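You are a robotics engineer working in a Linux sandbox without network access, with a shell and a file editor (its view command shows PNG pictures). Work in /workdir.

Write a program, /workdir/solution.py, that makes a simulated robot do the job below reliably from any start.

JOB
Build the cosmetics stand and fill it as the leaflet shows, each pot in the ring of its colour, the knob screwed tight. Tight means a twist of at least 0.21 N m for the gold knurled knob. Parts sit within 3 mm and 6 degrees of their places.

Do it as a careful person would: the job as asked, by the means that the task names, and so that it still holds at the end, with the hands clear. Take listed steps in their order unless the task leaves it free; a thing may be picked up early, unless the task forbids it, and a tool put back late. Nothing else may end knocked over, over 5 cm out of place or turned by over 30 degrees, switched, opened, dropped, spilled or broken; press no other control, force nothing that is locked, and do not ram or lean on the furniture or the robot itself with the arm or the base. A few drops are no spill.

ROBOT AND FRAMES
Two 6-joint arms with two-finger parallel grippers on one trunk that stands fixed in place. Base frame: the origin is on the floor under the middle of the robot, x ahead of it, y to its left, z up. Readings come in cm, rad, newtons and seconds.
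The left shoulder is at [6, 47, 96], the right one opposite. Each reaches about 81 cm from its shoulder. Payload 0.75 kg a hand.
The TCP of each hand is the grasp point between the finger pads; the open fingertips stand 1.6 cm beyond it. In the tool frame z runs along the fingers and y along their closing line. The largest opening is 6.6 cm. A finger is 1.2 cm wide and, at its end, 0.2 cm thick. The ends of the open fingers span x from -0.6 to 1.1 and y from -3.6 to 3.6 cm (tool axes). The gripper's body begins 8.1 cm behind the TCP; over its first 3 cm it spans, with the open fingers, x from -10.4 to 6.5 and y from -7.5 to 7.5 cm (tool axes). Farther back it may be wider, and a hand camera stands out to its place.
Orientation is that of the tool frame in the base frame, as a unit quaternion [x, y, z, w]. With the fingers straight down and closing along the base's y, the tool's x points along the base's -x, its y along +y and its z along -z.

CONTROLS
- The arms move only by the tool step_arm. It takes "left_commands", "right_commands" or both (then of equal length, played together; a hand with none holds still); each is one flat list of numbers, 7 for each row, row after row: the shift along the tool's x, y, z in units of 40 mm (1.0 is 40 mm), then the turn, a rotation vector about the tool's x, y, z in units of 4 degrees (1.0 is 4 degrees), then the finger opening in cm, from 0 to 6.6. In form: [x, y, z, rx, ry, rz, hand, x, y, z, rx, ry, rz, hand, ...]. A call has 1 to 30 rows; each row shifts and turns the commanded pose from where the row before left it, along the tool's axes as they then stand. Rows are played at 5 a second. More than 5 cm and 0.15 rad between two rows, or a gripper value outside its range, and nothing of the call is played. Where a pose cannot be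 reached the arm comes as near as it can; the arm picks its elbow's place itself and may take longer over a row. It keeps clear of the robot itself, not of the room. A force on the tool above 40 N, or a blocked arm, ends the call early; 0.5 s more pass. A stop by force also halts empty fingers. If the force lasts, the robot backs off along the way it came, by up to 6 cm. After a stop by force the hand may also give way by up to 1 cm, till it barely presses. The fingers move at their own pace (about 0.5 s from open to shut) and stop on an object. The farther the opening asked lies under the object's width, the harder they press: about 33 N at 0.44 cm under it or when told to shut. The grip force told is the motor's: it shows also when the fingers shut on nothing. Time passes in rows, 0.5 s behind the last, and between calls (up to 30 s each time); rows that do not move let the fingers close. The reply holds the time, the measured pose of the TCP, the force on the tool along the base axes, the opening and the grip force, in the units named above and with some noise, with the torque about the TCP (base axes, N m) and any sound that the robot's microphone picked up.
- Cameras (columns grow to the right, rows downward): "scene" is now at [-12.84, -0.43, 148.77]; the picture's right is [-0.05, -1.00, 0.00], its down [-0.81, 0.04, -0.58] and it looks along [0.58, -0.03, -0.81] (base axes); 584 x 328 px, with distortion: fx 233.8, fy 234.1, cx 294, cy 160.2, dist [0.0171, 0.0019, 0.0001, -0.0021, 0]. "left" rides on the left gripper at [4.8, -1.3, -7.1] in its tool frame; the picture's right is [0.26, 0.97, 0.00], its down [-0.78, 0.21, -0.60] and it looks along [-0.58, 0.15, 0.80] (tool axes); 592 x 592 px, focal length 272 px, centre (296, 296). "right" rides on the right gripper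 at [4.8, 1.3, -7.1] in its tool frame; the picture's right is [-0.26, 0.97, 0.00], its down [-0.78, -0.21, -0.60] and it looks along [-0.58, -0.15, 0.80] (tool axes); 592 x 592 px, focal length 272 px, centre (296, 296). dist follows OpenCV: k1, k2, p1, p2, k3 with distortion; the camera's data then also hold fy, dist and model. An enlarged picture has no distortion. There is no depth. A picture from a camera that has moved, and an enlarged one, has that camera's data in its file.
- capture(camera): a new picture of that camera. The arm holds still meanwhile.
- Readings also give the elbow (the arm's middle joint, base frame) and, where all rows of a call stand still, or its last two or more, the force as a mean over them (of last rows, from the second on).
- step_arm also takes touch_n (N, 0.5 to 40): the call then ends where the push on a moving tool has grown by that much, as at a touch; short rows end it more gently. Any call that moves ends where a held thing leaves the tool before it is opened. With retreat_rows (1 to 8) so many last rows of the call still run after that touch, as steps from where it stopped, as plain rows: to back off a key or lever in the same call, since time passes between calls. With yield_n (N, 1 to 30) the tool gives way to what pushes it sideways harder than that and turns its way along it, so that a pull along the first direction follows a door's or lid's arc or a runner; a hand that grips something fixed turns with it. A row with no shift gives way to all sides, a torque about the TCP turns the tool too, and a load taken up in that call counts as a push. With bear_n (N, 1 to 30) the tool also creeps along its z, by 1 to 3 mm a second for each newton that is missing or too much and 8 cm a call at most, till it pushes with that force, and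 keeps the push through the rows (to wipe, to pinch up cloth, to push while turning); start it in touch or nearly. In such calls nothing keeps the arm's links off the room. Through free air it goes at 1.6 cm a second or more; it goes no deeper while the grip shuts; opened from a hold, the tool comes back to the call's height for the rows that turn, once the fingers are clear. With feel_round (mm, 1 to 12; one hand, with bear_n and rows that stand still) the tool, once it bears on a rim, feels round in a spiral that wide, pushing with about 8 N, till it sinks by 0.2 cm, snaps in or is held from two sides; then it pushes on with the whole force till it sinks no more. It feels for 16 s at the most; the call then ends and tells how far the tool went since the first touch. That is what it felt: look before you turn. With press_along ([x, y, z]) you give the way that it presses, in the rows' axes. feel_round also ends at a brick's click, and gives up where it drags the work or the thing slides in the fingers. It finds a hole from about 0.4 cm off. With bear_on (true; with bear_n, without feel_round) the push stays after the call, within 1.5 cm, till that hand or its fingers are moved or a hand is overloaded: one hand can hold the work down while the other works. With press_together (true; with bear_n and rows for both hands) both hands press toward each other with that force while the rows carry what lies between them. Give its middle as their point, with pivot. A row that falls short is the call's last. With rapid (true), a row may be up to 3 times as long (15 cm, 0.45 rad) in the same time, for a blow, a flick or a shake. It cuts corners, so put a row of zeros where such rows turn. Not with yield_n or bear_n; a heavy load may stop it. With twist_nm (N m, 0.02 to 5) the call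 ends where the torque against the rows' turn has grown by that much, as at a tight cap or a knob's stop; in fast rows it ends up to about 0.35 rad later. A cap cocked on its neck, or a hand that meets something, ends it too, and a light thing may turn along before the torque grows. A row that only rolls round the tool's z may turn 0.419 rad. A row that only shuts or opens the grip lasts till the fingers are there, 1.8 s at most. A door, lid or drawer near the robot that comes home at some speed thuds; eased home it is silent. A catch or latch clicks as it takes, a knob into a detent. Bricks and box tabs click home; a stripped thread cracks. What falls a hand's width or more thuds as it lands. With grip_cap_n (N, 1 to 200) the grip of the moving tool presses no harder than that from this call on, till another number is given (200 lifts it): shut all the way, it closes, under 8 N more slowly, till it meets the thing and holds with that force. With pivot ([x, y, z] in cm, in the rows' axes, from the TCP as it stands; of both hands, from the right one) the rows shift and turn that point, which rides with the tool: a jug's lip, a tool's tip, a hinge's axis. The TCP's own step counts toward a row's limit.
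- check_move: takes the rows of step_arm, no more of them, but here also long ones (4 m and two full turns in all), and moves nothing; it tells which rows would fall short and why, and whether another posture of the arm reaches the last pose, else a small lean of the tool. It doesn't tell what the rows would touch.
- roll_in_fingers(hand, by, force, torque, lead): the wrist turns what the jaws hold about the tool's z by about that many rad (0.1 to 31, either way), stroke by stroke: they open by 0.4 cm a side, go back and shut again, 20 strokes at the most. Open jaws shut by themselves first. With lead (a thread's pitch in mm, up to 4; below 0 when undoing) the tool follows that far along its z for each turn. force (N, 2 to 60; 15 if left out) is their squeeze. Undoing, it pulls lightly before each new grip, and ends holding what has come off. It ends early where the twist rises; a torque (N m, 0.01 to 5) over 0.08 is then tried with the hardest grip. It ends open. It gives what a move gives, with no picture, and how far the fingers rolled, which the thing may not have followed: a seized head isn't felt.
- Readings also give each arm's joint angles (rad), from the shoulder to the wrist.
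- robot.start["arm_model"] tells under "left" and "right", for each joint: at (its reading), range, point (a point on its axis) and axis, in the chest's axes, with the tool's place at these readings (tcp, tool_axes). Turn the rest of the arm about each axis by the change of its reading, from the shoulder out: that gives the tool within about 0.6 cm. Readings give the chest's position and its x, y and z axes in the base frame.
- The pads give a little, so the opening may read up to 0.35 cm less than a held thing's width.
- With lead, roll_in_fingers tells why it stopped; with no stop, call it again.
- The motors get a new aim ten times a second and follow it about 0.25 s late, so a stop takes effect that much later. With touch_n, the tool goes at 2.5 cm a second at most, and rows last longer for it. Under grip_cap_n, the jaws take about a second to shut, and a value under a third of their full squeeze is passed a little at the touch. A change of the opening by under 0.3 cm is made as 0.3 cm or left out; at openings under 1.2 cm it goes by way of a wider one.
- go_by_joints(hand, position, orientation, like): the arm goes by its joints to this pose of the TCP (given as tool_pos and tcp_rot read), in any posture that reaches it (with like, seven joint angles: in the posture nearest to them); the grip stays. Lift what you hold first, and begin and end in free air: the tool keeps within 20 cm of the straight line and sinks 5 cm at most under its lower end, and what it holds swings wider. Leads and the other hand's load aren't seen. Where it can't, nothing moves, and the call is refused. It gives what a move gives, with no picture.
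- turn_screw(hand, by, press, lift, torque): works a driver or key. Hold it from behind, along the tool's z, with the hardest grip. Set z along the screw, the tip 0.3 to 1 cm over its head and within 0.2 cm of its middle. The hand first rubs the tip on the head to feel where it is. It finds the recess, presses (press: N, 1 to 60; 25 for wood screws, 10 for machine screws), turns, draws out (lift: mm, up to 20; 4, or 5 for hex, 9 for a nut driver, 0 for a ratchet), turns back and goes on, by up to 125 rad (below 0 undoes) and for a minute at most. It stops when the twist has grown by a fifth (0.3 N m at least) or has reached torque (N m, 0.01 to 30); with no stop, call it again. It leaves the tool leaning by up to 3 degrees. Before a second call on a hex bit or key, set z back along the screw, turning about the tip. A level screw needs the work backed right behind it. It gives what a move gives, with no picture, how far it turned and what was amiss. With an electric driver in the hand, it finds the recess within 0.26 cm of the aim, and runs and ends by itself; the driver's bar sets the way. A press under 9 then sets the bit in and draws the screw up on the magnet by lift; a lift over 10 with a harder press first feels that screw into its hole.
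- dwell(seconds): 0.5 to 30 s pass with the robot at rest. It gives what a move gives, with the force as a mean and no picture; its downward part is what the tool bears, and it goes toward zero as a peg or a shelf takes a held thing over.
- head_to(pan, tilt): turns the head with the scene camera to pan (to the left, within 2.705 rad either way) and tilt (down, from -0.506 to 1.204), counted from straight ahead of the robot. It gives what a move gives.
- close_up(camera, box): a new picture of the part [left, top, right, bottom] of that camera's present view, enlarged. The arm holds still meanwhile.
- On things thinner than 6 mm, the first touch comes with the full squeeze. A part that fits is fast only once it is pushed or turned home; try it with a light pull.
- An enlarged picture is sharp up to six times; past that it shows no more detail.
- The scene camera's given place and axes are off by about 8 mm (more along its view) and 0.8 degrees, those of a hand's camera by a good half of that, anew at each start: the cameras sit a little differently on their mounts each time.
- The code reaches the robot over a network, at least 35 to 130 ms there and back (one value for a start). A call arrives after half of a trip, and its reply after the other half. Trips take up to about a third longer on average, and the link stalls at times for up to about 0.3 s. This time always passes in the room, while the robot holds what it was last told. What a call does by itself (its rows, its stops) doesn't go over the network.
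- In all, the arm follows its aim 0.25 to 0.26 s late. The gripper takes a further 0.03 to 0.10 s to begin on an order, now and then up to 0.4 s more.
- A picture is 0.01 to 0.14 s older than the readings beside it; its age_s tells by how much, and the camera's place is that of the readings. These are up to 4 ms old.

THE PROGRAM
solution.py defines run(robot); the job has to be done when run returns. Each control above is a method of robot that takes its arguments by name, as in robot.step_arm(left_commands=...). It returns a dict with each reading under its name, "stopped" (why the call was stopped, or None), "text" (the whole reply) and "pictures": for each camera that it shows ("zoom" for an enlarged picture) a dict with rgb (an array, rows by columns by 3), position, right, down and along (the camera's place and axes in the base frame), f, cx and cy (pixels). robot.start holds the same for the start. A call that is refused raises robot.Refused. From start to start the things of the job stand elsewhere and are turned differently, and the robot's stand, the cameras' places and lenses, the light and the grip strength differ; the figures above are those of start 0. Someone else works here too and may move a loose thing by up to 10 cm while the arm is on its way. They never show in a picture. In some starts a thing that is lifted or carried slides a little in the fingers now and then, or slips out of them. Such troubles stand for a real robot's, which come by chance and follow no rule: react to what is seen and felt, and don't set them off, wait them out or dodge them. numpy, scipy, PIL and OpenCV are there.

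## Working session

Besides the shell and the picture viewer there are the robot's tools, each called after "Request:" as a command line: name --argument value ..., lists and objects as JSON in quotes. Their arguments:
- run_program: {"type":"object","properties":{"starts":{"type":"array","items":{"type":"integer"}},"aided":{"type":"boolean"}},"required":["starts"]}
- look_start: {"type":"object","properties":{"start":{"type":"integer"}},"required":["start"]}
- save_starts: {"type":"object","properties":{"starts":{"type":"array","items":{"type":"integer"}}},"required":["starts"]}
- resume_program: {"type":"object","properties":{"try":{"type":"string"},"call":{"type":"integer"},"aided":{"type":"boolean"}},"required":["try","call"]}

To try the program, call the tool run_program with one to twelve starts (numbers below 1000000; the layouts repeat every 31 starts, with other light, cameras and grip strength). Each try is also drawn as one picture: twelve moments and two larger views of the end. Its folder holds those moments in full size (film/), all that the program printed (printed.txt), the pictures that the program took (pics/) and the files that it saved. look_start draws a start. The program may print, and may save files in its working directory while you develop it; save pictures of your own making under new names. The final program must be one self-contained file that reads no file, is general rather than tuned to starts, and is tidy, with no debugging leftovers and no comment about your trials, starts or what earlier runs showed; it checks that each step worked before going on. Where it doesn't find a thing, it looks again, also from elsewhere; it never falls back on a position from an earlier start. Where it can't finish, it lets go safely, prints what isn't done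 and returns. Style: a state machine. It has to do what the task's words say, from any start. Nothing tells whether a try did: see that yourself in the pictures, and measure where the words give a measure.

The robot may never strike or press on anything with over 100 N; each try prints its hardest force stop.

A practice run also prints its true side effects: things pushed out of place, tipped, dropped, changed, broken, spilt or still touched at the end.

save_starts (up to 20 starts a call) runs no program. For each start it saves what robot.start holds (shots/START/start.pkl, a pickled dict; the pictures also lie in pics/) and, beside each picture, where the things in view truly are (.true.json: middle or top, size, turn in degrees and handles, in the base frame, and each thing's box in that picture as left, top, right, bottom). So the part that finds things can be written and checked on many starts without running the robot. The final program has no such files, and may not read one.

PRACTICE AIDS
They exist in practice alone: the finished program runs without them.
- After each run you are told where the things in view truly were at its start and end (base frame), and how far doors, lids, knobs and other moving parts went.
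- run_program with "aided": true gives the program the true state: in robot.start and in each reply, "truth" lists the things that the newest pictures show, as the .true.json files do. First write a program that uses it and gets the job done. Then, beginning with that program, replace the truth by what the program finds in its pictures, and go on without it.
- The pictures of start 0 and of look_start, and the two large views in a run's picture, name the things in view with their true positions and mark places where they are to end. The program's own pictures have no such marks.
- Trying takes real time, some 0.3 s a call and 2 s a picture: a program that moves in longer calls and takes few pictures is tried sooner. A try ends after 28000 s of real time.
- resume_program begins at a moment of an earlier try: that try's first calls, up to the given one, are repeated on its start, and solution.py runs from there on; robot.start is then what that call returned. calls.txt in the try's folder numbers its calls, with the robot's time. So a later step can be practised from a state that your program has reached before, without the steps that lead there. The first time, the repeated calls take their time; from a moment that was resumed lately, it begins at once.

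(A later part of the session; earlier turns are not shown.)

```bash
cd /workdir && cat src/d_vision.py src/e_arm.py
```

```text
# ------------------------------------------------------------------ pictures

def camera_pose(picture):
    axes = np.array([picture["right"], picture["down"], picture["along"]]).T
    return pose(Rotation.from_matrix(axes).as_matrix(), picture["position"])


def stitched(tiles):
    """One picture out of enlarged ones that were taken from the same place."""
    f = np.mean([t["f"] for t in tiles])
    centres = [np.array([t["cx"], t["cy"]]) for t in tiles]
    low = np.min([-c / t["f"] for t, c in zip(tiles, centres)], 0)
    high = np.max([(t["rgb"].shape[1::-1] - c) / t["f"] for t, c in zip(tiles, centres)], 0)
    size = ((high - low) * f).astype(int)
    rgb = np.zeros((size[1], size[0], 3), np.uint8)
    for t, c in zip(tiles, centres):
        scale = f / t["f"]
        warp = np.c_[np.eye(2) * scale, (0.5 - c) * scale - low * f - 0.5]
        cv2.warpAffine(np.asarray(t["rgb"], np.uint8), warp, size.tolist(), rgb, cv2.INTER_LINEAR, cv2.BORDER_TRANSPARENT)
    return dict(tiles[0], rgb=rgb, f=f, cx=-low[0] * f, cy=-low[1] * f)


class View:
    """One picture without distortion, and the pose of its camera (z along the view)."""

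    BINS = 8

    def __init__(self, picture):
        self.f, self.centre = picture["f"], np.array([picture["cx"], picture["cy"]]) - 0.5
        self.rgb = np.ascontiguousarray(picture["rgb"], np.uint8)
        self.pose = camera_pose(picture)
        self.size = np.array(self.rgb.shape[1::-1])
        tone = (np.arange(256, dtype=np.float32) / 255 + 0.01) ** 0.65 * 255
        self.tone = cv2.GaussianBlur(tone[self.rgb], (0, 0), 0.9)
        gx = cv2.Sobel(self.tone, cv2.CV_32F, 1, 0) / 8
        gy = cv2.Sobel(self.tone, cv2.CV_32F, 0, 1) / 8
        xx, yy, xy = (gx * gx).sum(2), (gy * gy).sum(2), (gx * gy).sum(2)
        self.slope = np.sqrt((xx + yy + np.hypot(xx - yy, 2 * xy)) / 2)
        self.facing = np.arctan2(2 * xy, xx - yy) / 2
        self.grain = float(np.clip(np.percentile(self.slope[::3, ::3], 35), 0.5, 3.0))
        self._gaps = None

    @property
    def eye(self):
        return self.pose[:3, 3]

    def project(self, points):
        """Pixels and depths of points."""
        local = (np.asarray(points, float) - self.eye) @ self.pose[:3, :3]
        depth = np.maximum(local[..., 2:], 1e-3)
        return self.centre + self.f * local[..., :2] / depth, depth[..., 0]

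    def shows(self, pixels, border=2):
        return ((pixels >= border) & (pixels <= self.size - 1 - border)).all(-1)

    def ground(self, pixels, height):
        """Where the rays through these pixels meet a level plane."""
        flat = (np.asarray(pixels, float) - self.centre) / self.f
        rays = np.concatenate([flat, np.ones_like(flat[..., :1])], -1) @ self.pose[:3, :3].T
        return self.eye + rays * (height - self.eye[2]) / rays[..., 2:]

    def sample(self, image, points):
        """The values of an image of this view where it shows a table of points; 0 outside it."""
        at = self.project(points)[0].clip(-9999, 9999).astype(np.float32)
        return cv2.remap(image, at[..., 0], at[..., 1], cv2.INTER_LINEAR)

    def gaps(self):
        """For each edge direction, every pixel's distance from the next edge of that direction."""
        if self._gaps is None:
            rows, cols = np.indices(self.slope.shape, np.float32)
            dx, dy = np.cos(self.facing), np.sin(self.facing)
            ridge = self.slope > 2.2 * self.grain + 0.6
            for s in (1, -1):
                ridge &= self.slope >= cv2.remap(self.slope, cols + s * dx, rows + s * dy, cv2.INTER_LINEAR)
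            _, labels, stats, _ = cv2.connectedComponentsWithStats(ridge.astype(np.uint8))
            ridge &= stats[labels, cv2.CC_STAT_AREA] >= 6
            maps = []
            for b in range(self.BINS):
                alike = np.abs(wrap(self.facing - b * np.pi / self.BINS, np.pi)) < 0.33
                maps.append(cv2.distanceTransform((~(ridge & alike)).astype(np.uint8), cv2.DIST_L2, 3))
            self._gaps = np.minimum(maps, 200)
        return self._gaps

    def crossings(self, pixels, normals, reach):
        """Edges met along each normal: their offsets in pixels and their weights (0 where there is none)."""
        steps = np.arange(-reach - 2, reach + 3)
        tangents = normals[:, ::-1] * (1, -1)
        profile = 0
        for along in (-1.5, 0, 1.5):
            at = ((pixels + along * tangents)[:, None] + steps[:, None] * normals[:, None]).astype(np.float32)
            profile = profile + cv2.remap(self.tone, at[..., 0], at[..., 1], cv2.INTER_LINEAR,
                                          borderMode=cv2.BORDER_REPLICATE) / 3
        slope = np.linalg.norm(profile[:, 2:] - profile[:, :-2], axis=2) / 2
        before, here, after = slope[:, :-2], slope[:, 1:-1], slope[:, 2:]
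        peak = (here >= before) & (here > after) & (here > 1.5 * self.grain + 0.4)
        offsets = steps[2:-2] + np.clip((after - before) / (2 * (2 * here - before - after) + 1e-6), -0.5, 0.5)
        return offsets, np.where(peak, here ** 2 / (here ** 2 + (3 * self.grain + 1) ** 2), 0)


def hidden(points, eye, bodies, skin):
    """Which points the bodies (shapes with their poses) hide from eye."""
    out = np.zeros(len(points), bool)
    if len(points):
        middle = points.mean(0)
        ray, size = middle - eye, np.linalg.norm(points - middle, axis=1).max()
        for shape, place in bodies:
            to_body = apply(place, shape.bounds.mean(0)) - eye
            aside = norm(to_body - ray * min(max(to_body @ ray / (ray @ ray), 0), 1))
            if aside < size + norm(shape.bounds[1] - shape.bounds[0]) / 2:
                back = inverse(place)
                out[~out] = shape.hides(apply(back, points[~out]), apply(back, eye), skin)
    return out


def visible_edges(view, bodies, others, spacing):
    """Points and tangents of the edges of bodies that the view can show, some spacing pixels apart."""
    found = []
    for shape, place in bodies:
        rows = shape.edges(apply(inverse(place), view.eye))
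        points, tangents = apply(place, rows[:, :3]), rows[:, 3:] @ place[:3, :3].T
        pixels, depth = view.project(points)
        length = np.linalg.norm(view.project(points + tangents * Shape.PITCH)[0] - pixels, axis=1)
        keep = view.shows(pixels) & (depth > 1) & ((np.arange(len(rows)) * 0.618034) % 1 < length / spacing)
        found.append(np.c_[points, tangents][keep])
    found = np.concatenate(found)
    for group, skin in ((bodies, Shape.SKIN), (others, -0.05)):
        found = found[~hidden(found[:, :3], view.eye, group, skin)]
    return found[:, :3], found[:, 3:]


def image_motion(view, points, tangents, about):
    """Pixels, edge normals, and how the pixels move with a step of the body (see nudged)."""
    pixels, depth = view.project(points)
    flat = (pixels - view.centre) / view.f
    axes = view.pose[:3, :3].T
    by_shift = (axes[:2] - flat[..., None] * axes[2]) * (view.f / depth)[:, None, None]
    along = (by_shift * tangents[:, None]).sum(2)
    normals = along[:, ::-1] * (1, -1) / (np.linalg.norm(along, axis=1, keepdims=True) + 1e-9)
    return pixels, normals, np.concatenate([by_shift, np.cross((points - about)[:, None], by_shift)], 2)


def spread(place=0.0, height=None, lean=0.0, yaw=None):
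    """A square root of the covariance of a step: cm sideways and upward, degrees of lean and yaw."""
    height, yaw = place if height is None else height, lean if yaw is None else yaw
    return np.diag([place, place, height, lean * DEG, lean * DEG, yaw * DEG])


@dataclass
class Fit:
    pose: np.ndarray
    match: float          # share of the visible edges that the pictures show
    count: int            # number of edge points that could be seen
    doubt: np.ndarray     # standard error of the step at the body's middle


def best_of(fits):
    return max(fits, key=lambda fit: fit.match)


class Fitter:
    """Finds the pose of rigidly joined shapes from their edges in some views."""

    def __init__(self, views, bodies, others=(), middle=(0, 0, 0)):
        self.views, self.bodies, self.others, self.middle = views, bodies, list(others), middle
        self.rng = np.random.default_rng(0)

    def edges(self, view, place, spacing):
        return visible_edges(view, [(s, place @ m) for s, m in self.bodies], self.others, spacing)

    def search(self, guess, root, keep):
        """The best few poses near a guess, by annealed sampling."""
        about = apply(guess, self.middle)
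        tables = []
        for view in self.views:
            points, tangents = self.edges(view, guess, 5)
            pick = self.rng.permutation(len(points))[:260 // len(self.views)]
            if len(pick) > 5:
                pixels, normals, motion = image_motion(view, points[pick], tangents[pick], about)
                bins = np.round(np.arctan2(normals[:, 1], normals[:, 0]) / np.pi * View.BINS).astype(int)
                tables.append((view, pixels, (motion @ root).astype(np.float32), bins % View.BINS))
        if not tables:
            return [guess]
        size = root.shape[1]
        cloud = self.rng.normal(size=(2500, size)).astype(np.float32)
        stiff = sum(np.einsum("nij,nik->jk", m, m) / len(m) for _, _, m, _ in tables) / len(tables)
        blur = np.sqrt(np.trace(stiff)) / 4
        for _ in range(9):
            blur = max(blur, 1.2)
            score = -0.004 * (cloud ** 2).sum(1)
            for view, pixels, motion, bins in tables:
                at = np.rint(pixels[..., None] + motion @ cloud.T).astype(int)
                gap = view.gaps()[bins[:, None], at[:, 1].clip(0, view.size[1] - 1),
                                  at[:, 0].clip(0, view.size[0] - 1)]
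                score += (1 / (1 + (gap / blur) ** 2)).mean(0) / len(tables)
            cloud = cloud[np.argsort(-score)[:70]]
            if blur <= 1.2:
                break
            scatter = np.linalg.cholesky(np.linalg.inv(stiff / (1.3 * blur) ** 2 + 4 * np.eye(size)))
            noise = self.rng.normal(size=(1050, size)) @ scatter.T
            cloud = np.r_[cloud, np.tile(cloud, (15, 1)) + noise].astype(np.float32)
            blur *= 0.62
        best = []
        for c in cloud:
            if len(best) < keep and all((c - b) @ stiff @ (c - b) > 9 for b in best):
                best.append(c)
        return [nudged(guess, root @ b, about) for b in best]

    def refine(self, place, guess, root, widths=(5.0, 3.0, 1.8, 1.0)):
        """Robust least squares on the edge offsets, with the guess and its spread as a prior."""
        about = apply(guess, self.middle)
        z = np.linalg.lstsq(root, step_between(guess, place, about), rcond=None)[0]
        match, count, system = 0.0, 0, np.eye(len(z))
        for width in widths:
            place = nudged(guess, root @ z, about)
            reach, rows, offsets, weights = int(2 * width + 2), [], [], []
            for view in self.views:
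                points, tangents = self.edges(view, place, 5)
                if len(points):
                    pixels, normals, motion = image_motion(view, points, tangents, apply(place, self.middle))
                    o, w = view.crossings(pixels, normals, reach)
                    rows.append((motion * normals[..., None]).sum(1) @ root)
                    offsets.append(o)
                    weights.append(w)
            if not rows:
                break
            rows, offsets, weights = np.concatenate(rows), np.concatenate(offsets), np.concatenate(weights)
            index, change = np.arange(len(rows)), np.zeros(len(z))
            for _ in range(5):
                miss = offsets - (rows @ change)[:, None]
                pull = weights / (1 + (miss / width) ** 2) ** 2
                best = pull.argmax(1)
                w = pull[index, best] / (2.5 * width) ** 2
                system = rows.T @ (rows * w[:, None]) + np.eye(len(z))
                change = np.linalg.solve(system, rows.T @ (w * offsets[index, best]) - z)
            z = z + change
            miss = offsets - (rows @ change)[:, None]
            match, count = float((np.sqrt(weights) * np.exp(-(miss / 1.5) ** 4)).max(1).mean()), len(rows)
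        doubt = np.sqrt(np.diag(root @ np.linalg.solve(system, root.T)))
        return Fit(nudged(guess, root @ z, about), match, count, doubt)

    def find(self, guess, root, keep=3):
        return best_of(self.refine(p, guess, root) for p in self.search(guess, root, keep))


# ------------------------------------------------------------------ arms

class Trouble(Exception):
    """A step did not work as planned."""


class Linkage:
    """Kinematics and bulk of one arm; joint angles are counted alike on both sides."""

    UPPER, CRANK, FORE, HAND = np.hypot(30, 6), np.arctan2(6, 30), 30.0, 19.97
    REACH = 59.0
    LOW = np.array([-2.0, -1.60, 0.15, -2.6, 0.25, -2.9])
    HIGH = np.array([2.0, 1.15, 2.80, 2.6, 2.05, 2.9])

    def __init__(self, hand, chest):
        self.hand, self.base = hand, shift(*np.add(chest, (6, 47 * hand, 0)))
        self.finger = np.array([(x, r + 0.05 * (FINGERTIP - z), z, r)
                                for z in (1.45, 1.0, 0.4, -0.3, -1.1, -2.0, -3.0, -4.2, -5.5, -7.0)
                                for r in [np.interp(z, (-4, 1.6), (1.05, 0.13))]
                                for half in [np.interp(z, (-6, -5, 1.6), (2.0, 2.7, 0.6)) - r]
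                                for x in np.linspace(-half, half, 4 if z > -2.5 else 3)])
        self.palm = np.array([(x, y, -9.3, 1.7) for x in (-1.2, 1.2) for y in np.linspace(-6.2, 6.2, 7)]
                             + [(-1.4, y, -12.0, 3.1) for y in (-1.5, 1.5)]
                             + [(x, y, -12.3, 2.6) for x in (-5.5, -7.5, -9.5) for y in (-1, 1)]
                             + [(3.5, -1.4 * hand, -9.0, 1.5), (5.4, -1.45 * hand, -7.9, 1.8), (0, 0, -16, 3.8)])

    def chain(self, q):
        """The tool's pose, and the places of wrist and elbow."""
        waist = self.base[:3, :3] @ rot_z(q[0])
        elbow = self.base[:3, 3] + waist @ rot_y(q[1] + self.CRANK)[:, 2] * self.UPPER
        fore = waist @ rot_y(q[1] + q[2])
        wrist = elbow + fore[:, 2] * self.FORE
        rot = fore @ rot_z(q[3]) @ rot_y(q[4]) @ rot_z(q[5])
        return pose(rot, wrist + rot[:, 2] * self.HAND), wrist, elbow

    def tool(self, q):
        return self.chain(q)[0]

    def wrist(self, tools):
        """The wrist's place, counted from the shoulder."""
        return (tools[..., :3, 3] - tools[..., :3, 2] * self.HAND - self.base[:3, 3]) @ self.base[:3, :3]

    def posture(self, tools):
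        """The joint angles for each tool pose, with the wrist bent forward."""
        w = self.wrist(tools)
        span = np.linalg.norm(w, axis=-1)
        waist = np.arctan2(w[..., 1], w[..., 0])
        bend = np.arccos(np.clip((span ** 2 - self.UPPER ** 2 - self.FORE ** 2) / (2 * self.UPPER * self.FORE), -1, 1))
        upper = np.arccos(w[..., 2] / span) - np.arctan2(self.FORE * np.sin(bend), self.UPPER + self.FORE * np.cos(bend))
        cw, sw, cp, sp = np.cos(waist), np.sin(waist), np.cos(upper + bend), np.sin(upper + bend)
        fore = np.stack([np.stack(axis, -1) for axis in
                         ((cw * cp, sw * cp, -sp), (-sw, cw, 0 * sw), (cw * sp, sw * sp, cp))], -2)
        r = fore @ self.base[:3, :3].T @ tools[..., :3, :3]
        return np.stack([waist, upper - self.CRANK, bend + self.CRANK, np.arctan2(r[..., 1, 2], r[..., 0, 2]),
                         np.arccos(np.clip(r[..., 2, 2], -1, 1)), np.arctan2(r[..., 2, 1], -r[..., 2, 0])], -1)

    def arc(self, start, end, share):
        """A tool pose on the way between two, with the wrist on a smooth curve round the waist's axis."""
        (xa, ya, za), (xb, yb, zb) = self.wrist(start), self.wrist(end)
        flat, rot = complex(xa, ya) ** (1 - share) * complex(xb, yb) ** share, blend(start, end, share)[:3, :3]
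        return pose(rot, apply(self.base, (flat.real, flat.imag, za + share * (zb - za))) + rot[:, 2] * self.HAND)

    def reaches(self, tools, spare=0.0):
        q = self.posture(tools)
        within = ((q > self.LOW + 0.1 * spare) & (q < self.HIGH - 0.1 * spare)).all(-1)
        return within & (np.linalg.norm(self.wrist(tools), axis=-1) < self.REACH - spare)

    def fingers(self, opening):
        """Balls (middle and radius) that fill the fingers, in the tool's frame."""
        one = self.finger + (0, opening / 2, 0, 0)
        return np.r_[one, one * (1, -1, 1, 1)]

    def bulk(self, q, opening, load=()):
        """Balls that fill the forearm, the gripper and its load, in the base frame."""
        tool, wrist, elbow = self.chain(q)
        hand = np.r_[self.fingers(opening), self.palm, np.reshape(load, (-1, 4))]
        fore = np.c_[np.linspace(wrist, elbow, 6), np.full(6, 4.3)]
        return np.r_[np.c_[apply(tool, hand[:, :3]), hand[:, 3]], fore]


class Arm(Linkage):
    """One arm with its gripper and camera. Poses are true ones; `read` is the arm as its motors tell it."""

    OPEN, EMPTY = 6.6, 0.15
    SAG = np.array([0, 0.015, 0.010, 0, 0, 0])
    BACK_OFF = np.array([0.009, 0.032, 0.018, 0, 0, 0])
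    STROKE = 2.7          # how far the last joint turns either way
    SLACK = 1.0           # how far the command has to rise before a hand that came down follows

    def __init__(self, robot, side, chest):
        super().__init__(1 if side == "left" else -1, chest)
        self.robot, self.side, self.read = robot, side, Linkage(self.hand, chest)
        self.offsets, self.mount_error, self.mount, self.lens = np.zeros(6), np.eye(4), None, None
        self.take_readings(robot.start)
        self.aim, self.opening = self.read_pose, self.OPEN
        self.park = self.posture(pose(rot_y(np.pi), (24, 39 * self.hand, 109)))

    def take_readings(self, reply):
        turn, place, self.width, torque = (reply[f"{self.side}_{name}"]
                                           for name in ("tcp_rot", "tool_pos", "gripper_width", "wrist_torque"))
        self.read_pose = pose(Rotation.from_quat(turn).as_matrix(), place)
        self.twist = -self.read_pose[:3, 2] @ torque

    def find_mount(self):
        """Notes where the readings put the camera on the resting hand."""
        self.call("dwell", seconds=1.0)
        before = self.read_pose
        self.lens = self.robot.capture(camera=self.side)["pictures"][self.side]
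        self.call("dwell", seconds=0.5)
        self.mount = inverse(blend(before, self.read_pose, 0.5)) @ camera_pose(self.lens)

    @property
    def joints(self):
        return self.read.posture(self.read_pose) + self.offsets

    @property
    def pose(self):
        return self.tool(self.joints)

    def aim_for(self, true):
        """The command for a true pose, if the joints give way as they do now."""
        return self.read.tool(self.posture(true) - self.joints + self.read.posture(self.aim))

    def as_read(self, move):
        return self.read_pose[:3, :3] @ self.pose[:3, :3].T @ move

    def screen(self):
        """The fingers, as they hide things from the hand's own camera."""
        return Shape(self.fingers(self.width)), self.pose

    def look(self, points=None, margin=0.0):
        """A view of the hand's camera: the whole picture, or enlarged round some points."""
        box = None
        if points is not None:
            local = apply(inverse(self.pose @ self.mount_error @ self.mount), points)
            depth = np.maximum(local[:, 2:], 2.0)
            pixels = self.lens["f"] * local[:, :2] / depth + (self.lens["cx"], self.lens["cy"])
            whole = self.lens["rgb"].shape[0]
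            size = max(np.ptp(pixels, axis=0).max() + 2 * margin * self.lens["f"] / depth.min(), whole / 4)
            if size < 0.85 * whole:
                corner = ((pixels.min(0) + pixels.max(0) - size) / 2).clip(0, whole - size - 0.1)
                box = np.r_[corner, corner + size].round(1).tolist()
        if box:
            view = View(self.robot.close_up(camera=self.side, box=box)["pictures"]["zoom"])
        else:
            view = View(self.robot.capture(camera=self.side)["pictures"][self.side])
        self.read_pose = view.pose @ inverse(self.mount)
        view.pose = self.pose @ self.mount_error @ self.mount
        return view

    def call(self, control, **arguments):
        try:
            reply = getattr(self.robot, control)(**arguments)
        except self.robot.Refused as refusal:
            self.aim = self.read_pose
            raise Trouble(f"the {self.side} arm refused a move: {refusal}")
        self.take_readings(reply)
        return reply

    def play(self, aims, **options):
        """Steps the command through these poses, one row each."""
        for first in range(0, len(aims), 30):
            rows = []
            for aim in aims[first:first + 30]:
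                step = inverse(self.aim) @ aim
                move, turn = (step[:3, 3] / 4).round(3), (vector_of(step[:3, :3]) / (4 * DEG)).round(3)
                self.aim = self.aim @ pose(rot_of(turn * 4 * DEG), move * 4)
                rows += [*move.tolist(), *turn.tolist(), float(self.opening)]
            reply = self.call("step_arm", **{f"{self.side}_commands": rows}, **options)
            if reply["stopped"]:
                self.aim = self.read_pose
                raise Trouble(f"the {self.side} arm stopped: {reply['stopped']}")

    @staticmethod
    def paced(path, shift_step, turn_step):
        """Poses along a path (a function of the share of the way), at most these steps apart, easing in and out."""
        shares = np.linspace(0, 1, 25)
        poses = [path(share) for share in shares]
        steps = np.array([step_between(a, b, a[:3, 3]) for a, b in zip(poses, poses[1:])])
        sizes = np.maximum(np.linalg.norm(steps[:, :3], axis=1) / shift_step, np.linalg.norm(steps[:, 3:], axis=1) / turn_step)
        way = np.r_[0, np.cumsum(sizes + 1e-6)]
        speeds = np.ones(int(way[-1]) + (3 if way[-1] > 2 else 1))
        if len(speeds) > 3:
            speeds[[0, 1, -2, -1]] = 0.3, 0.7, 0.7, 0.3
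        return [path(share) for share in np.interp(np.cumsum(speeds) / speeds.sum() * way[-1], way, shares)]

    def travel(self, postures):
        """Goes through these postures, with all joints moving evenly between them."""
        aims, here = [], self.read.posture(self.aim)
        for q in postures:
            there = q - self.offsets - self.SAG
            aims += self.paced(lambda share: self.read.tool(here + share * (there - here)), 4.4, 0.13)
            here = there
        self.play(aims)
        if norm(self.pose[:3, 3] - self.tool(postures[-1])[:3, 3]) > 4:
            self.aim = self.read_pose
            raise Trouble(f"the {self.side} arm fell short")

    def glide(self, *moves, step=1.5, **options):
        """Shifts the tool along straight lines."""
        aims = [self.aim]
        for move in map(self.as_read, moves):
            start = aims[-1]
            aims += self.paced(lambda share: shift(*move * share) @ start, step, 1.0)
        self.play(aims[1:], **options)

    def draw(self, move, step=1.0):
        """Shifts the tool by at least about this much, however far its command lies the other way."""
        way, goal = unit(move), self.pose[:3, 3] + move
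        for _ in range(5):
            short = (goal - self.pose[:3, 3]) @ way
            if short > 0.3:
                self.glide(way * (short + 0.6 * self.SLACK), step=step)

    def steer(self, target, step):
        """Moves and turns the tool along an arc to a pose."""
        start = self.pose
        self.play(self.paced(lambda share: self.aim_for(self.arc(start, target, share)), step, 0.05 * step))

    def settle(self, frame, target, play, onward=-UP, rounds=6):
        """Brings a frame that rides with the tool to a target pose, and tells whether it is within the play.

        The joints stick, so each try comes from the same side, the one from which the tool is to go onward.
        """
        tool = target @ inverse(frame)
        turns_back = self.posture(shift(*onward) @ tool) - self.posture(tool) < (-0.001, -np.inf, -0.003, 0, 0, 0)
        back_off = np.where(turns_back, -self.BACK_OFF, self.BACK_OFF)
        for done in range(rounds + 1):
            here = self.pose @ frame
            miss = step_between(here, target, here[:3, 3])
            square = norm(miss[3:]) < 0.6 * DEG or done > 2
            near = norm(miss[:3] @ target[:3, :3] / play) < 1
            if done == rounds or done and square and near:
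                return near
            if square:
                aim = shift(*self.as_read(miss[:3]) * (0.75 if done > 1 else 1)) @ self.aim
            else:
                aim = self.aim_for(tool)
            q = self.read.posture(aim)
            back = shift(*self.read.chain(q - back_off)[1] - self.read.chain(q)[1]) @ aim
            start = self.aim
            away = self.paced(lambda share: blend(start, back, share), 2.0, 0.08)
            self.play([*(away if len(away) > 1 else [blend(start, back, 0.5), back]), blend(back, aim, 0.5), aim, aim])

    def tries(self, aims, **options):
        """Plays rows that may well end early, and tells whether they run to their end."""
        before = self.read_pose
        try:
            self.play(aims, **options)
        except Trouble:
            return False
        if "bear_n" in options:
            self.aim = shift(*(self.read_pose - before)[:3, 3]) @ self.aim
        return True

    def feel(self, width, force):
        """Presses what the hand holds down, and feels round for a hole in a spiral of this width in mm."""
        self.tries([self.aim] * 2, bear_n=force, feel_round=width, press_along=(-self.pose[2, :3]).round(3).tolist())

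    def roll(self, angle, pace=0.41, **options):
        """Turns the last joint to an angle, and tells whether it gets there."""
        turn = angle - self.read.posture(self.aim)[5]
        return self.tries([self.aim @ spin(a) for a in np.linspace(0, turn, int(abs(turn) / pace) + 2)[1:]], **options)

    def grip(self, opening, **options):
        self.opening = opening
        self.play([self.aim], **options)

    def swing(self, q):
        """Goes by the joints to a posture."""
        aim = self.read.tool(q)
        signs = np.array([-self.hand, 1, 1, -self.hand, 1, -self.hand])
        reply = self.call("go_by_joints", hand=self.side, position=aim[:3, 3].tolist(),
                          orientation=Rotation.from_matrix(aim[:3, :3]).as_quat().tolist(),
                          like=np.insert(q * signs, 2, 0).tolist())
        self.aim = self.read_pose if reply["stopped"] else aim
        if reply["stopped"]:
            raise Trouble(f"the {self.side} arm stopped: {reply['stopped']}")

    def stow(self):
        """Goes to the parking posture without knowing the room: folded close when it starts on the outer side."""
        q = self.joints
        if q[0] * self.hand > -0.1:
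            folded = np.array([q[0], -0.87, 1.9, 0, 1.95, np.pi / 2 * self.hand])
            self.swing(folded)
            self.swing(np.r_[self.park[0], folded[1:]])
        elif self.pose[2, 3] < self.tool(self.park)[2, 3] - 3:
            self.swing(np.minimum(q + (0, -0.22, 0, 0, 0.22, 0), self.HIGH))
        self.swing(self.park)


class Head:
    """The scene camera, which stays turned to the table."""

    def __init__(self, robot, pan):
        self.robot, self.correction = robot, np.eye(4)
        robot.head_to(pan=pan, tilt=0.9)
        self.whole = View(robot.capture(camera="scene")["pictures"]["scene"])

    def look(self, points, columns=1, rows=1):
        """A view round some points, stitched from enlarged pictures."""
        pixels = self.whole.project(apply(inverse(self.correction), points))[0]
        low, high = pixels.min(0).clip(0, self.whole.size - 20), pixels.max(0).clip(20, self.whole.size)
        tile, tiles = (high - low) / (columns, rows), []
        for at in np.ndindex(columns, rows):
            box = np.r_[(low + tile * at - 3).clip(0), np.minimum(low + tile * at + tile + 3, self.whole.size)]
            tiles.append(self.robot.close_up(camera="scene", box=box.tolist())["pictures"]["zoom"])
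        view = View(stitched(tiles))
        view.pose = self.correction @ view.pose
        return view
```

```bash
cd /workdir && cat src/f_world.py src/g_cal.py
```

```text
# ------------------------------------------------------------------ what stands where

MAT_COLOUR = np.array([0.367, 0.51, 0.467], np.float32)
COLOURS = {  # hue (degrees), saturation and brightness, in light that gives the mat its colour
    "white": ((-60, 300), (0.0, 0.13), 0.72),
    "pink": ((-30, 12), (0.09, 0.42), 0.35),
    "pale": ((-60, 50), (0.0, 0.42), 0.25),
    "red": ((-25, 16), (0.42, 1.0), 0.12),
    "gold": ((26, 100), (0.42, 1.0), 0.12),
    "yellow": ((36, 66), (0.40, 1.0), 0.2),
    "green": ((122, 160), (0.40, 1.0), 0.12),
    "blue": ((192, 236), (0.36, 1.0), 0.12),
    "purple": ((240, 295), (0.24, 1.0), 0.12),
}


def level_grid(xs, ys, z):
    return np.stack(np.broadcast_arrays(xs[:, None], ys[None], z), -1).astype(float)


@dataclass(eq=False)
class Thing:
    kind: Kind
    pose: np.ndarray = None     # None while it is not known
    seat: np.ndarray = None     # its pose in the foot's frame, once it is on the stand
    failures: Counter = field(default_factory=Counter)    # how often each grip has not worked


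class World:
    """The room, the stand and the loose parts, as far as they have been seen."""

    MAT_SHAPE, RACKS_SHAPE, RAILS_SHAPE = mat_shape(), racks_shape(), rails_shape()
    ROOM, PLATFORM = room_shapes(), platform_shape()
    LAYER = block((-26, -62, -9), (49, 62, 7.5))      # the room in which loose parts may stand

    def __init__(self):
        self.mat = None
        self.foot = Thing(FOOT)
        self.steps = [[Thing(kind) for kind in step] for step in LEAFLET]
        self.parts = sum(self.steps, [])
        self.rings = {}
        self.mirages = []     # kinds and poses that the scene camera has shown, and a closer look has not

    def with_foot_at(self, place):
        world = copy(self)
        world.foot = Thing(FOOT, place)
        return world

    def due(self):
        """The parts that the leaflet's first unfinished step still needs."""
        return next(filter(None, ([t for t in step if t.seat is None] for step in self.steps)), [])

    def seated(self, kind):
        return [t.seat for t in self.parts if t.kind is kind and t.seat is not None]

    def seats(self, kind):
        """The free seats for a part of this kind, in the foot's frame."""
        if kind in POTS:
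            seats = [shift(*diagonal(self.rings[kind.colour], RING_CIRCLE), kind.level)]
        elif kind is LIPSTICK:
            seats = [shift(*apply(self.seated(TRAY)[0], (*diagonal(k, SOCKET_CIRCLE), 0))[:2], kind.level) for k in range(4)]
        elif kind is DIVIDER:
            seats = []
            for turn in FOOT.turns:
                groove, lugs = apply(self.seated(COLUMN)[0] @ turn, (1.65, 0, 7)), apply(turn, (8.7, 0, 0))
                way = unit((lugs - groove) * (1, 1, 0))
                seats.append(pose(rot_z(bearing(way)), lugs - way * (8.7 - DIVIDER_MIDDLE) + UP * kind.level))
        else:
            seats = [shift(z=kind.level)]
        return [s for s in seats if all(norm((s - taken)[:3, 3]) > 1 for taken in self.seated(kind))]

    @property
    def loose(self):
        return [t for t in self.parts if t.seat is None]

    @property
    def is_light(self):
        """Whether the stand is still light enough for a shoulder to lift."""
        return len(self.parts) - len(self.loose) <= 3

    def stand(self):
        """The foot and all that sits on it, in the foot's frame."""
        return [(FOOT.shape, np.eye(4))] + [(t.kind.shape, t.seat) for t in self.parts if t.seat is not None]

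    def bodies(self, thing):
        """The shapes that move with a thing, in its frame."""
        return self.stand() if thing is self.foot else [(thing.kind.shape, np.eye(4))]

    def paints(self, thing):
        """Colours, and the points of a thing that have them, in its frame."""
        rings = [(colour, ring_points(k)) for colour, k in self.rings.items() if thing is self.foot]
        return rings + [(colour, apply(m, points)) for shape, m in self.bodies(thing) for colour, points in shape.paints]

    def things(self, without=()):
        """Shapes and poses of the stand and the loose parts."""
        found = [(t.kind.shape, t.pose) for t in self.loose if t.pose is not None and t not in without]
        if self.foot.pose is not None and self.foot not in without:
            found += [(shape, self.foot.pose @ seat) for shape, seat in self.stand()]
        return found

    def fixtures(self):
        """The racks and the rails; these lie squarely under the washer while it is on them."""
        rails = self.mat @ shift(*RAILS)
        for thing in self.loose:
            if thing.kind is WASHER and thing.pose is not None and apart(rails, thing.pose)[0] < 0.8:
                rails = pose(rails[:3, :3], thing.pose[:3, 3])
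        return [(self.RACKS_SHAPE, self.mat), (self.RAILS_SHAPE, rails)]

    def screens(self, without=()):
        """What may hide a thing in a picture."""
        return self.things(without) + self.fixtures() + [(self.PLATFORM, np.eye(4))]

    def solids(self, without=()):
        return self.screens(without) + [(shape, self.mat) for shape in (self.MAT_SHAPE, *self.ROOM)]

    def clutter(self, *without):
        """Points all over the loose parts, the racks and the rails."""
        corners = [apply(place, list(product(*box.T))) for shape, place in self.fixtures() for box in shape.boxes]
        return np.concatenate(corners + [apply(t.pose, t.kind.outline) for t in self.loose
                                         if t.pose is not None and t not in without])

    @staticmethod
    def clearance(balls, solids):
        """The least gap between some balls and some solids, counted up to 3 cm."""
        least, middle = 3.0, balls[:, :3].mean(0)
        size = (np.linalg.norm(balls[:, :3] - middle, axis=1) + balls[:, 3]).max()
        for shape, place in solids:
            back = inverse(place)
            if box_distance(apply(back, middle)[None], shape.bounds[None])[0, 0] < size + least:
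                least = min(least, (shape.distance(apply(back, balls[:, :3]), balls[:, 3] + least) - balls[:, 3]).min())
        return least

    def off_mat(self, point):
        """How far a point lies outside the mat (below 0 inside), and the way out."""
        local = apply(inverse(self.mat), point)[:2]
        over = np.abs(local) - MAT_HALF
        way = over.clip(0) if over.max() > 0 else (over == over.max()) * 1.0
        return norm(over.clip(0)) + min(over.max(), 0), self.mat[:3, :2] @ unit(way * np.sign(local))

    def rests(self, kind, view, pixel, lying):
        """Poses in which a part could rest with its coloured patch at this pixel."""
        patch = UP * kind.patch[0]

        def seen_at(rot, base):
            return pose(rot, view.ground(pixel, base + (rot @ patch)[2]) - rot @ patch)

        if lying:
            off = self.off_mat(view.ground(pixel, MAT + kind.radius))[0]
            return [seen_at(rot_z(a) @ rot_y(np.pi / 2), z + kind.radius)
                    for z, fits in ((MAT, off < 2), (TABLE, off > -1)) if fits for a in np.arange(12) * np.pi / 6]
        off, way = self.off_mat(seen_at(np.eye(3), MAT)[:3, 3])
        levels = [(np.eye(3), z) for z, fits in ((MAT, off < 2), (TABLE, off > kind.radius - 3)) if fits]
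        if kind.radius > 1.4 and -2 < off < kind.radius + 1:
            lean = np.arcsin(min((MAT - TABLE) / (kind.radius + max(off, 0)), 0.34))
            levels.append((rot_of(np.cross(UP, way) * lean), TABLE + kind.radius * np.sin(lean)))
        yaws = yaw_of(self.mat) + np.arange(0, 360 / (kind.folds or 360), 30) * DEG
        return [seen_at(rot @ rot_z(a), z) for rot, z in levels for a in yaws]

    def holders(self, kind):
        """The poses in which racks and rails hold parts of this kind."""
        return [self.mat @ shift(*at) for at in {DIVIDER: RACKS, WASHER: [RAILS]}.get(kind, [])]

    def unsteady(self, kind, place):
        """How far a standing part is from a pose in which mat or table would bear it."""
        if lean_of(place) > 5 * DEG:
            return 0.0
        off = self.off_mat(place[:3, 3])[0]
        return max(0.0, off if place[2, 3] > (MAT + TABLE) / 2 else kind.radius - off)

    def crowded(self, kind, place):
        """Whether a part at this place would stand in a thing that is known."""
        core = apply(place, [UP * kind.height * share for share in (0.15, 0.5, 0.85)])
        for other in self.loose:
            if other.pose is not None:
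                gap = norm(apply(other.pose, UP * other.kind.height / 2) - core[1])
                if gap < max(0.7 * (kind.half_width + other.kind.half_width), 1.5):
                    return True
        return any(shape.distance(apply(inverse(m), core), 2).min() < max(min(kind.half_width, 2) - 0.7, -0.1)
                   for shape, m in self.things())


def find_mat(view):
    """The mat's pose as this view shows it, or None."""
    xs, ys = np.arange(10, 90, 0.5), np.arange(-70, 70, 0.5)
    red, green, _ = np.moveaxis(view.sample(view.tone, level_grid(xs, ys, MAT)), 2, 0)
    greenness = cv2.blur((green - red) / (green + red + 40), (MAT_HALF[::-1] * 4).astype(int).tolist())
    row, column = np.unravel_index(greenness.argmax(), greenness.shape)
    fit = Fitter([view], [(World.MAT_SHAPE, np.eye(4))]).find(shift(xs[row], ys[column], MAT), spread(1.5, 0.8, 0.8, 2))
    return fit.pose if fit.match > 0.35 else None


class Finder:
    """Looks for parts in one view: by their colour first, then by their edges."""

    CELL = 0.25
    SURE, CERTAIN = 0.66, 0.76

    def __init__(self, world, view, screens=(), mirages=()):
        self.world, self.view, self.screens, self.mirages = world, view, list(screens), mirages
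        smooth = cv2.GaussianBlur(view.rgb, (0, 0), 1.0).astype(np.float32)
        on_mat = view.sample(smooth, apply(world.mat, level_grid(np.arange(-14, 15), np.arange(-38, 39), 0)))
        on_mat = on_mat[on_mat.min(2) > 0]
        mat = np.median(on_mat, 0) if len(on_mat) else MAT_COLOUR * 200
        gain = MAT_COLOUR / mat
        self.hsv = cv2.cvtColor(np.minimum(smooth * gain, 255 * gain.min()), cv2.COLOR_RGB2HSV)
        self.hsv[..., 0] = (self.hsv[..., 0] + 60) % 360 - 60
        self.masks = {}

    def mask(self, colour):
        if colour not in self.masks:
            hue, saturation, brightness = COLOURS[colour]
            inside = cv2.inRange(self.hsv, (hue[0], saturation[0], brightness), (hue[1], saturation[1], 99))
            self.masks[colour] = cv2.dilate(inside, None).astype(np.float32) / 255
        return self.masks[colour]

    def blobs(self, kind):
        """Pixels at which the part's colour shows in about the right size, the likeliest first."""
        height, radius = kind.patch
        grid = level_grid(np.arange(-26, 24, self.CELL), np.arange(-60, 60, self.CELL), height)
        points = apply(self.world.mat, grid)
        top = self.view.sample(self.mask(kind.colour), points)
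        taken = np.zeros(self.hsv.shape[:2], np.uint8)
        for shape, place in self.world.things():
            pixels, depth = self.view.project(apply(place, shape.marks[shape.marks[:, 2] < 8, :3]))
            if depth.min() > 1:
                cv2.fillConvexPoly(taken, cv2.convexHull(pixels.astype(np.int32)), 1)
        size = 0.55 * radius / self.CELL
        score = cv2.GaussianBlur(top, (0, 0), size) - cv2.GaussianBlur(top, (0, 0), 2 * size)
        on_leaflet = (grid[..., 0] + height > 19) & (np.abs(grid[..., 1] + 6) < 30)
        score[on_leaflet | (self.view.sample(taken, points) > 0)] *= 0.25
        for _ in range(24):
            row, column = np.unravel_index(score.argmax(), score.shape)
            if score[row, column] < 0.02:
                return
            cv2.circle(score, (int(column), int(row)), int((radius + 0.8) / self.CELL), 0, -1)
            yield self.view.project(points[row, column])[0]

    def coloured(self, thing, place, reach=0.0):
        """The share of the part's painted faces that show their colours, at the best pose within reach; and that pose."""
        moves = np.arange(-reach, reach + 0.01, self.CELL)
        moves = level_grid(moves, moves, 0).reshape(-1, 3)
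        colours, points = zip(*self.world.paints(thing))
        colours, points = np.repeat(colours, [len(p) for p in points]), apply(place, np.concatenate(points))
        facing = ~hidden(points, self.view.eye, [(shape, place @ m) for shape, m in self.world.bodies(thing)], Shape.SKIN)
        shown = facing & ~hidden(points, self.view.eye, self.world.screens([thing]) + self.screens, 0)
        score = np.zeros(len(moves))
        for colour in set(colours[shown]):
            score += self.view.sample(self.mask(colour), points[shown & (colours == colour)] + moves[:, None]).sum(1)
        score = score / max(shown.sum(), 0.6 * facing.sum(), 1) - 0.01 * np.linalg.norm(moves, axis=1)
        return score.max(), shift(*moves[score.argmax()]) @ place

    def fitter(self, thing):
        return Fitter([self.view], self.world.bodies(thing), self.world.screens([thing]) + self.screens, thing.kind.middle)

    def ring_colours(self):
        """For each colour, the number of the foot's ring that has it."""
        rings = apply(self.world.foot.pose, [ring_points(k) for k in range(4)])
        shares = {pot.colour: self.view.sample(self.mask(pot.colour), rings).mean(1) for pot in POTS}
        order = max(permutations(range(4)), key=lambda ks: sum(share[k] for share, k in zip(shares.values(), ks)))
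        return dict(zip(shares, order))

    def guesses(self, thing, lying):
        """Poses worth a closer look, the likeliest first."""
        kind, found = thing.kind, []
        for rank, pixel in enumerate(self.blobs(kind)):
            for place in self.world.rests(kind, self.view, pixel, lying):
                if not self.world.crowded(kind, place):
                    share, place = self.coloured(thing, place, 1.5)
                    if share > 0.4:
                        found.append((0.03 * rank - share, place))
            if len(found) > 30:
                break
        held = [place for place in self.world.holders(kind) if not self.world.crowded(kind, place)]
        return held + [place for _, place in sorted(found, key=lambda f: f[0])[:18]]

    def confirm(self, thing, least):
        """The pose of a part that was known, or None if the view shows that it has gone."""
        fit = self.fitter(thing).find(thing.pose, spread(0.3, 0.05, 0.5, 2), 1)
        if fit.count < 15:
            return thing.pose
        if fit.match * min(1.0, 0.3 + self.coloured(thing, fit.pose)[0]) < 0.9 * least:
            return None
        return thing.pose if apart(thing.pose, fit.pose)[0] < 0.7 else fit.pose

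    def stand(self, least):
        """The stand's pose: the known one if the view agrees with it, else the best one round about, or None."""
        foot, known, fitter = self.world.foot, self.world.foot.pose, self.fitter(self.world.foot)
        fit = fitter.find(known, spread(0.6, 0.2, 0.3, 5))
        if fit.match < self.SURE:
            pan = Fitter([self.view], [(pan_shape(), np.eye(4))], fitter.others)
            spot = best_of(pan.find(shift(x, y) @ known, spread(1.2, 0.2, 0.3, 0), 1)
                           for x, y in product(range(-12, 13, 3), repeat=2))
            fit = best_of([fit] + [fitter.find(place @ turn, spread(0.6, 0.2, 0.3, 6), 1)
                                   for place in (known, spot.pose) for turn in TURNS[:6]])
        if fit.match < least:
            return None
        places = FOOT.turned_like(fit.pose, known) @ FOOT.turns
        place = places[np.argmax([self.coloured(foot, place)[0] for place in places] + np.array([0.03, 0, 0, 0]))]
        distance, angle = apart(known, place)
        return known if distance < 0.9 and angle < 5 * DEG else upright(place, MAT)

    def is_mirage(self, kind, place):
        return any(other is kind and norm((place - seen)[:3, 3]) < 1.2 and place[:3, 2] @ seen[:3, 2] > 0.9
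                   for other, seen in self.mirages)

    def find(self, thing, least):
        """The pose of a part that is missing, if some place matches it by at least this much."""
        kind, fitter, best, found = thing.kind, self.fitter(thing), least, None
        for lying in (False, True)[:1 + kind.can_lie]:
            if best > self.SURE:
                break
            for guess in self.guesses(thing, lying):
                slack = 3.0 if lean_of(guess) > 0.05 else 0.4
                fit = fitter.find(guess, spread(0.4 + 0.1 * kind.radius, 0.08 * slack, slack,
                                                12 if kind.folds or lying else 0), 2)
                score = fit.match * min(1.0, 0.1 + self.coloured(thing, fit.pose)[0])
                score -= 0.2 * min(self.world.unsteady(kind, fit.pose), 1.0) + 0.05 * lying
                self.log.append((kind.name, lying, round(score, 2), round(fit.match, 2), fit.pose))
                if score > best and not self.world.crowded(kind, fit.pose) and not self.is_mirage(kind, fit.pose):
                    best, found = score, fit.pose
                if best > self.CERTAIN:
                    break
        return found

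    log = []


# ------------------------------------------------------------------ calibration

class Calibration:
    """Finds from views of the stand's foot how an arm differs from its readings.

    The unknowns are the offsets of the six joints, the seat of the camera and the seat of the shoulder.
    """

    SPREAD = np.r_[np.array([1.5, 1, 1, 3, 3, 3]) * DEG, [0.5] * 3, [0.5 * DEG] * 3, [1.0] * 3, [0.7 * DEG] * 3]
    NOISE = np.r_[[0.02] * 3, [0.05 * DEG] * 3]
    MIDDLE = UP * 2

    def __init__(self, arm, foot):
        self.arm, self.foot, self.sightings, self.errors = arm, foot, [], np.zeros(18)

    def camera(self, read_joints, errors):
        tool = nudged(self.arm.read.tool(read_joints + errors[:6]), errors[12:], self.arm.read.base[:3, 3])
        return tool @ pose(rot_of(errors[9:12]), errors[6:9]) @ self.arm.mount

    def viewpoints(self, is_free, count):
        """Free postures whose views of the foot together tell the most."""
        arm, rng, middle, options = self.arm, np.random.default_rng(0), apply(self.foot, self.MIDDLE), []
        for _ in range(8000):
            ray = -rot_z(rng.uniform(0, 2 * np.pi)) @ rot_y(rng.uniform(0.1, 1.0))[:, 2]
            turn = turn_onto(UP, ray) @ rot_z(rng.uniform(0, 2 * np.pi)) @ rot_y(rng.uniform(0, 0.4))
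            camera = pose(turn @ rot_z(rng.uniform(0, 2 * np.pi)), middle - ray * rng.uniform(27, 44))
            tool = camera @ inverse(arm.mount)
            q = arm.posture(tool)
            if arm.reaches(tool, 2.0) and np.abs(q[[3, 5]]).max() < 2 and is_free(q):
                effects = np.array([step_between(camera, self.camera(q, e / 100), middle) * 100 / self.NOISE
                                    for e in np.diag(self.SPREAD)])
                options.append((q, effects @ effects.T))
            if len(options) == 120:
                break
        known, chosen = np.eye(18), []
        while options and len(chosen) < count:
            q, gain = options.pop(np.argmax([np.linalg.slogdet(known + gain)[1] for _, gain in options]))
            known = known + gain
            chosen.append(q)
        return chosen

    def misses(self, errors):
        return np.array([step_between(self.foot, self.camera(q, errors) @ seen, apply(self.foot, self.MIDDLE))
                         for q, seen in self.sightings]) / self.NOISE

    def add(self, view, foot):
        """Takes in the foot's pose as the arm's latest view gave it, and puts the arm right."""
        self.sightings.append((self.arm.read.posture(self.arm.read_pose), inverse(view.pose) @ foot))
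        self.errors = errors = least_squares(lambda e: np.r_[self.misses(e).ravel(), e / self.SPREAD], self.errors,
                                             x_scale=self.SPREAD, loss="soft_l1", f_scale=1.5).x
        self.arm.offsets, self.arm.mount_error = errors[:6], pose(rot_of(errors[9:12]), errors[6:9])
        self.arm.base = nudged(self.arm.read.base, errors[12:], self.arm.read.base[:3, 3])

    def agreeing(self):
        """The number of views that the result explains."""
        return int((np.abs(self.misses(self.errors)).max(1) < 6).sum()) if self.sightings else 0
```

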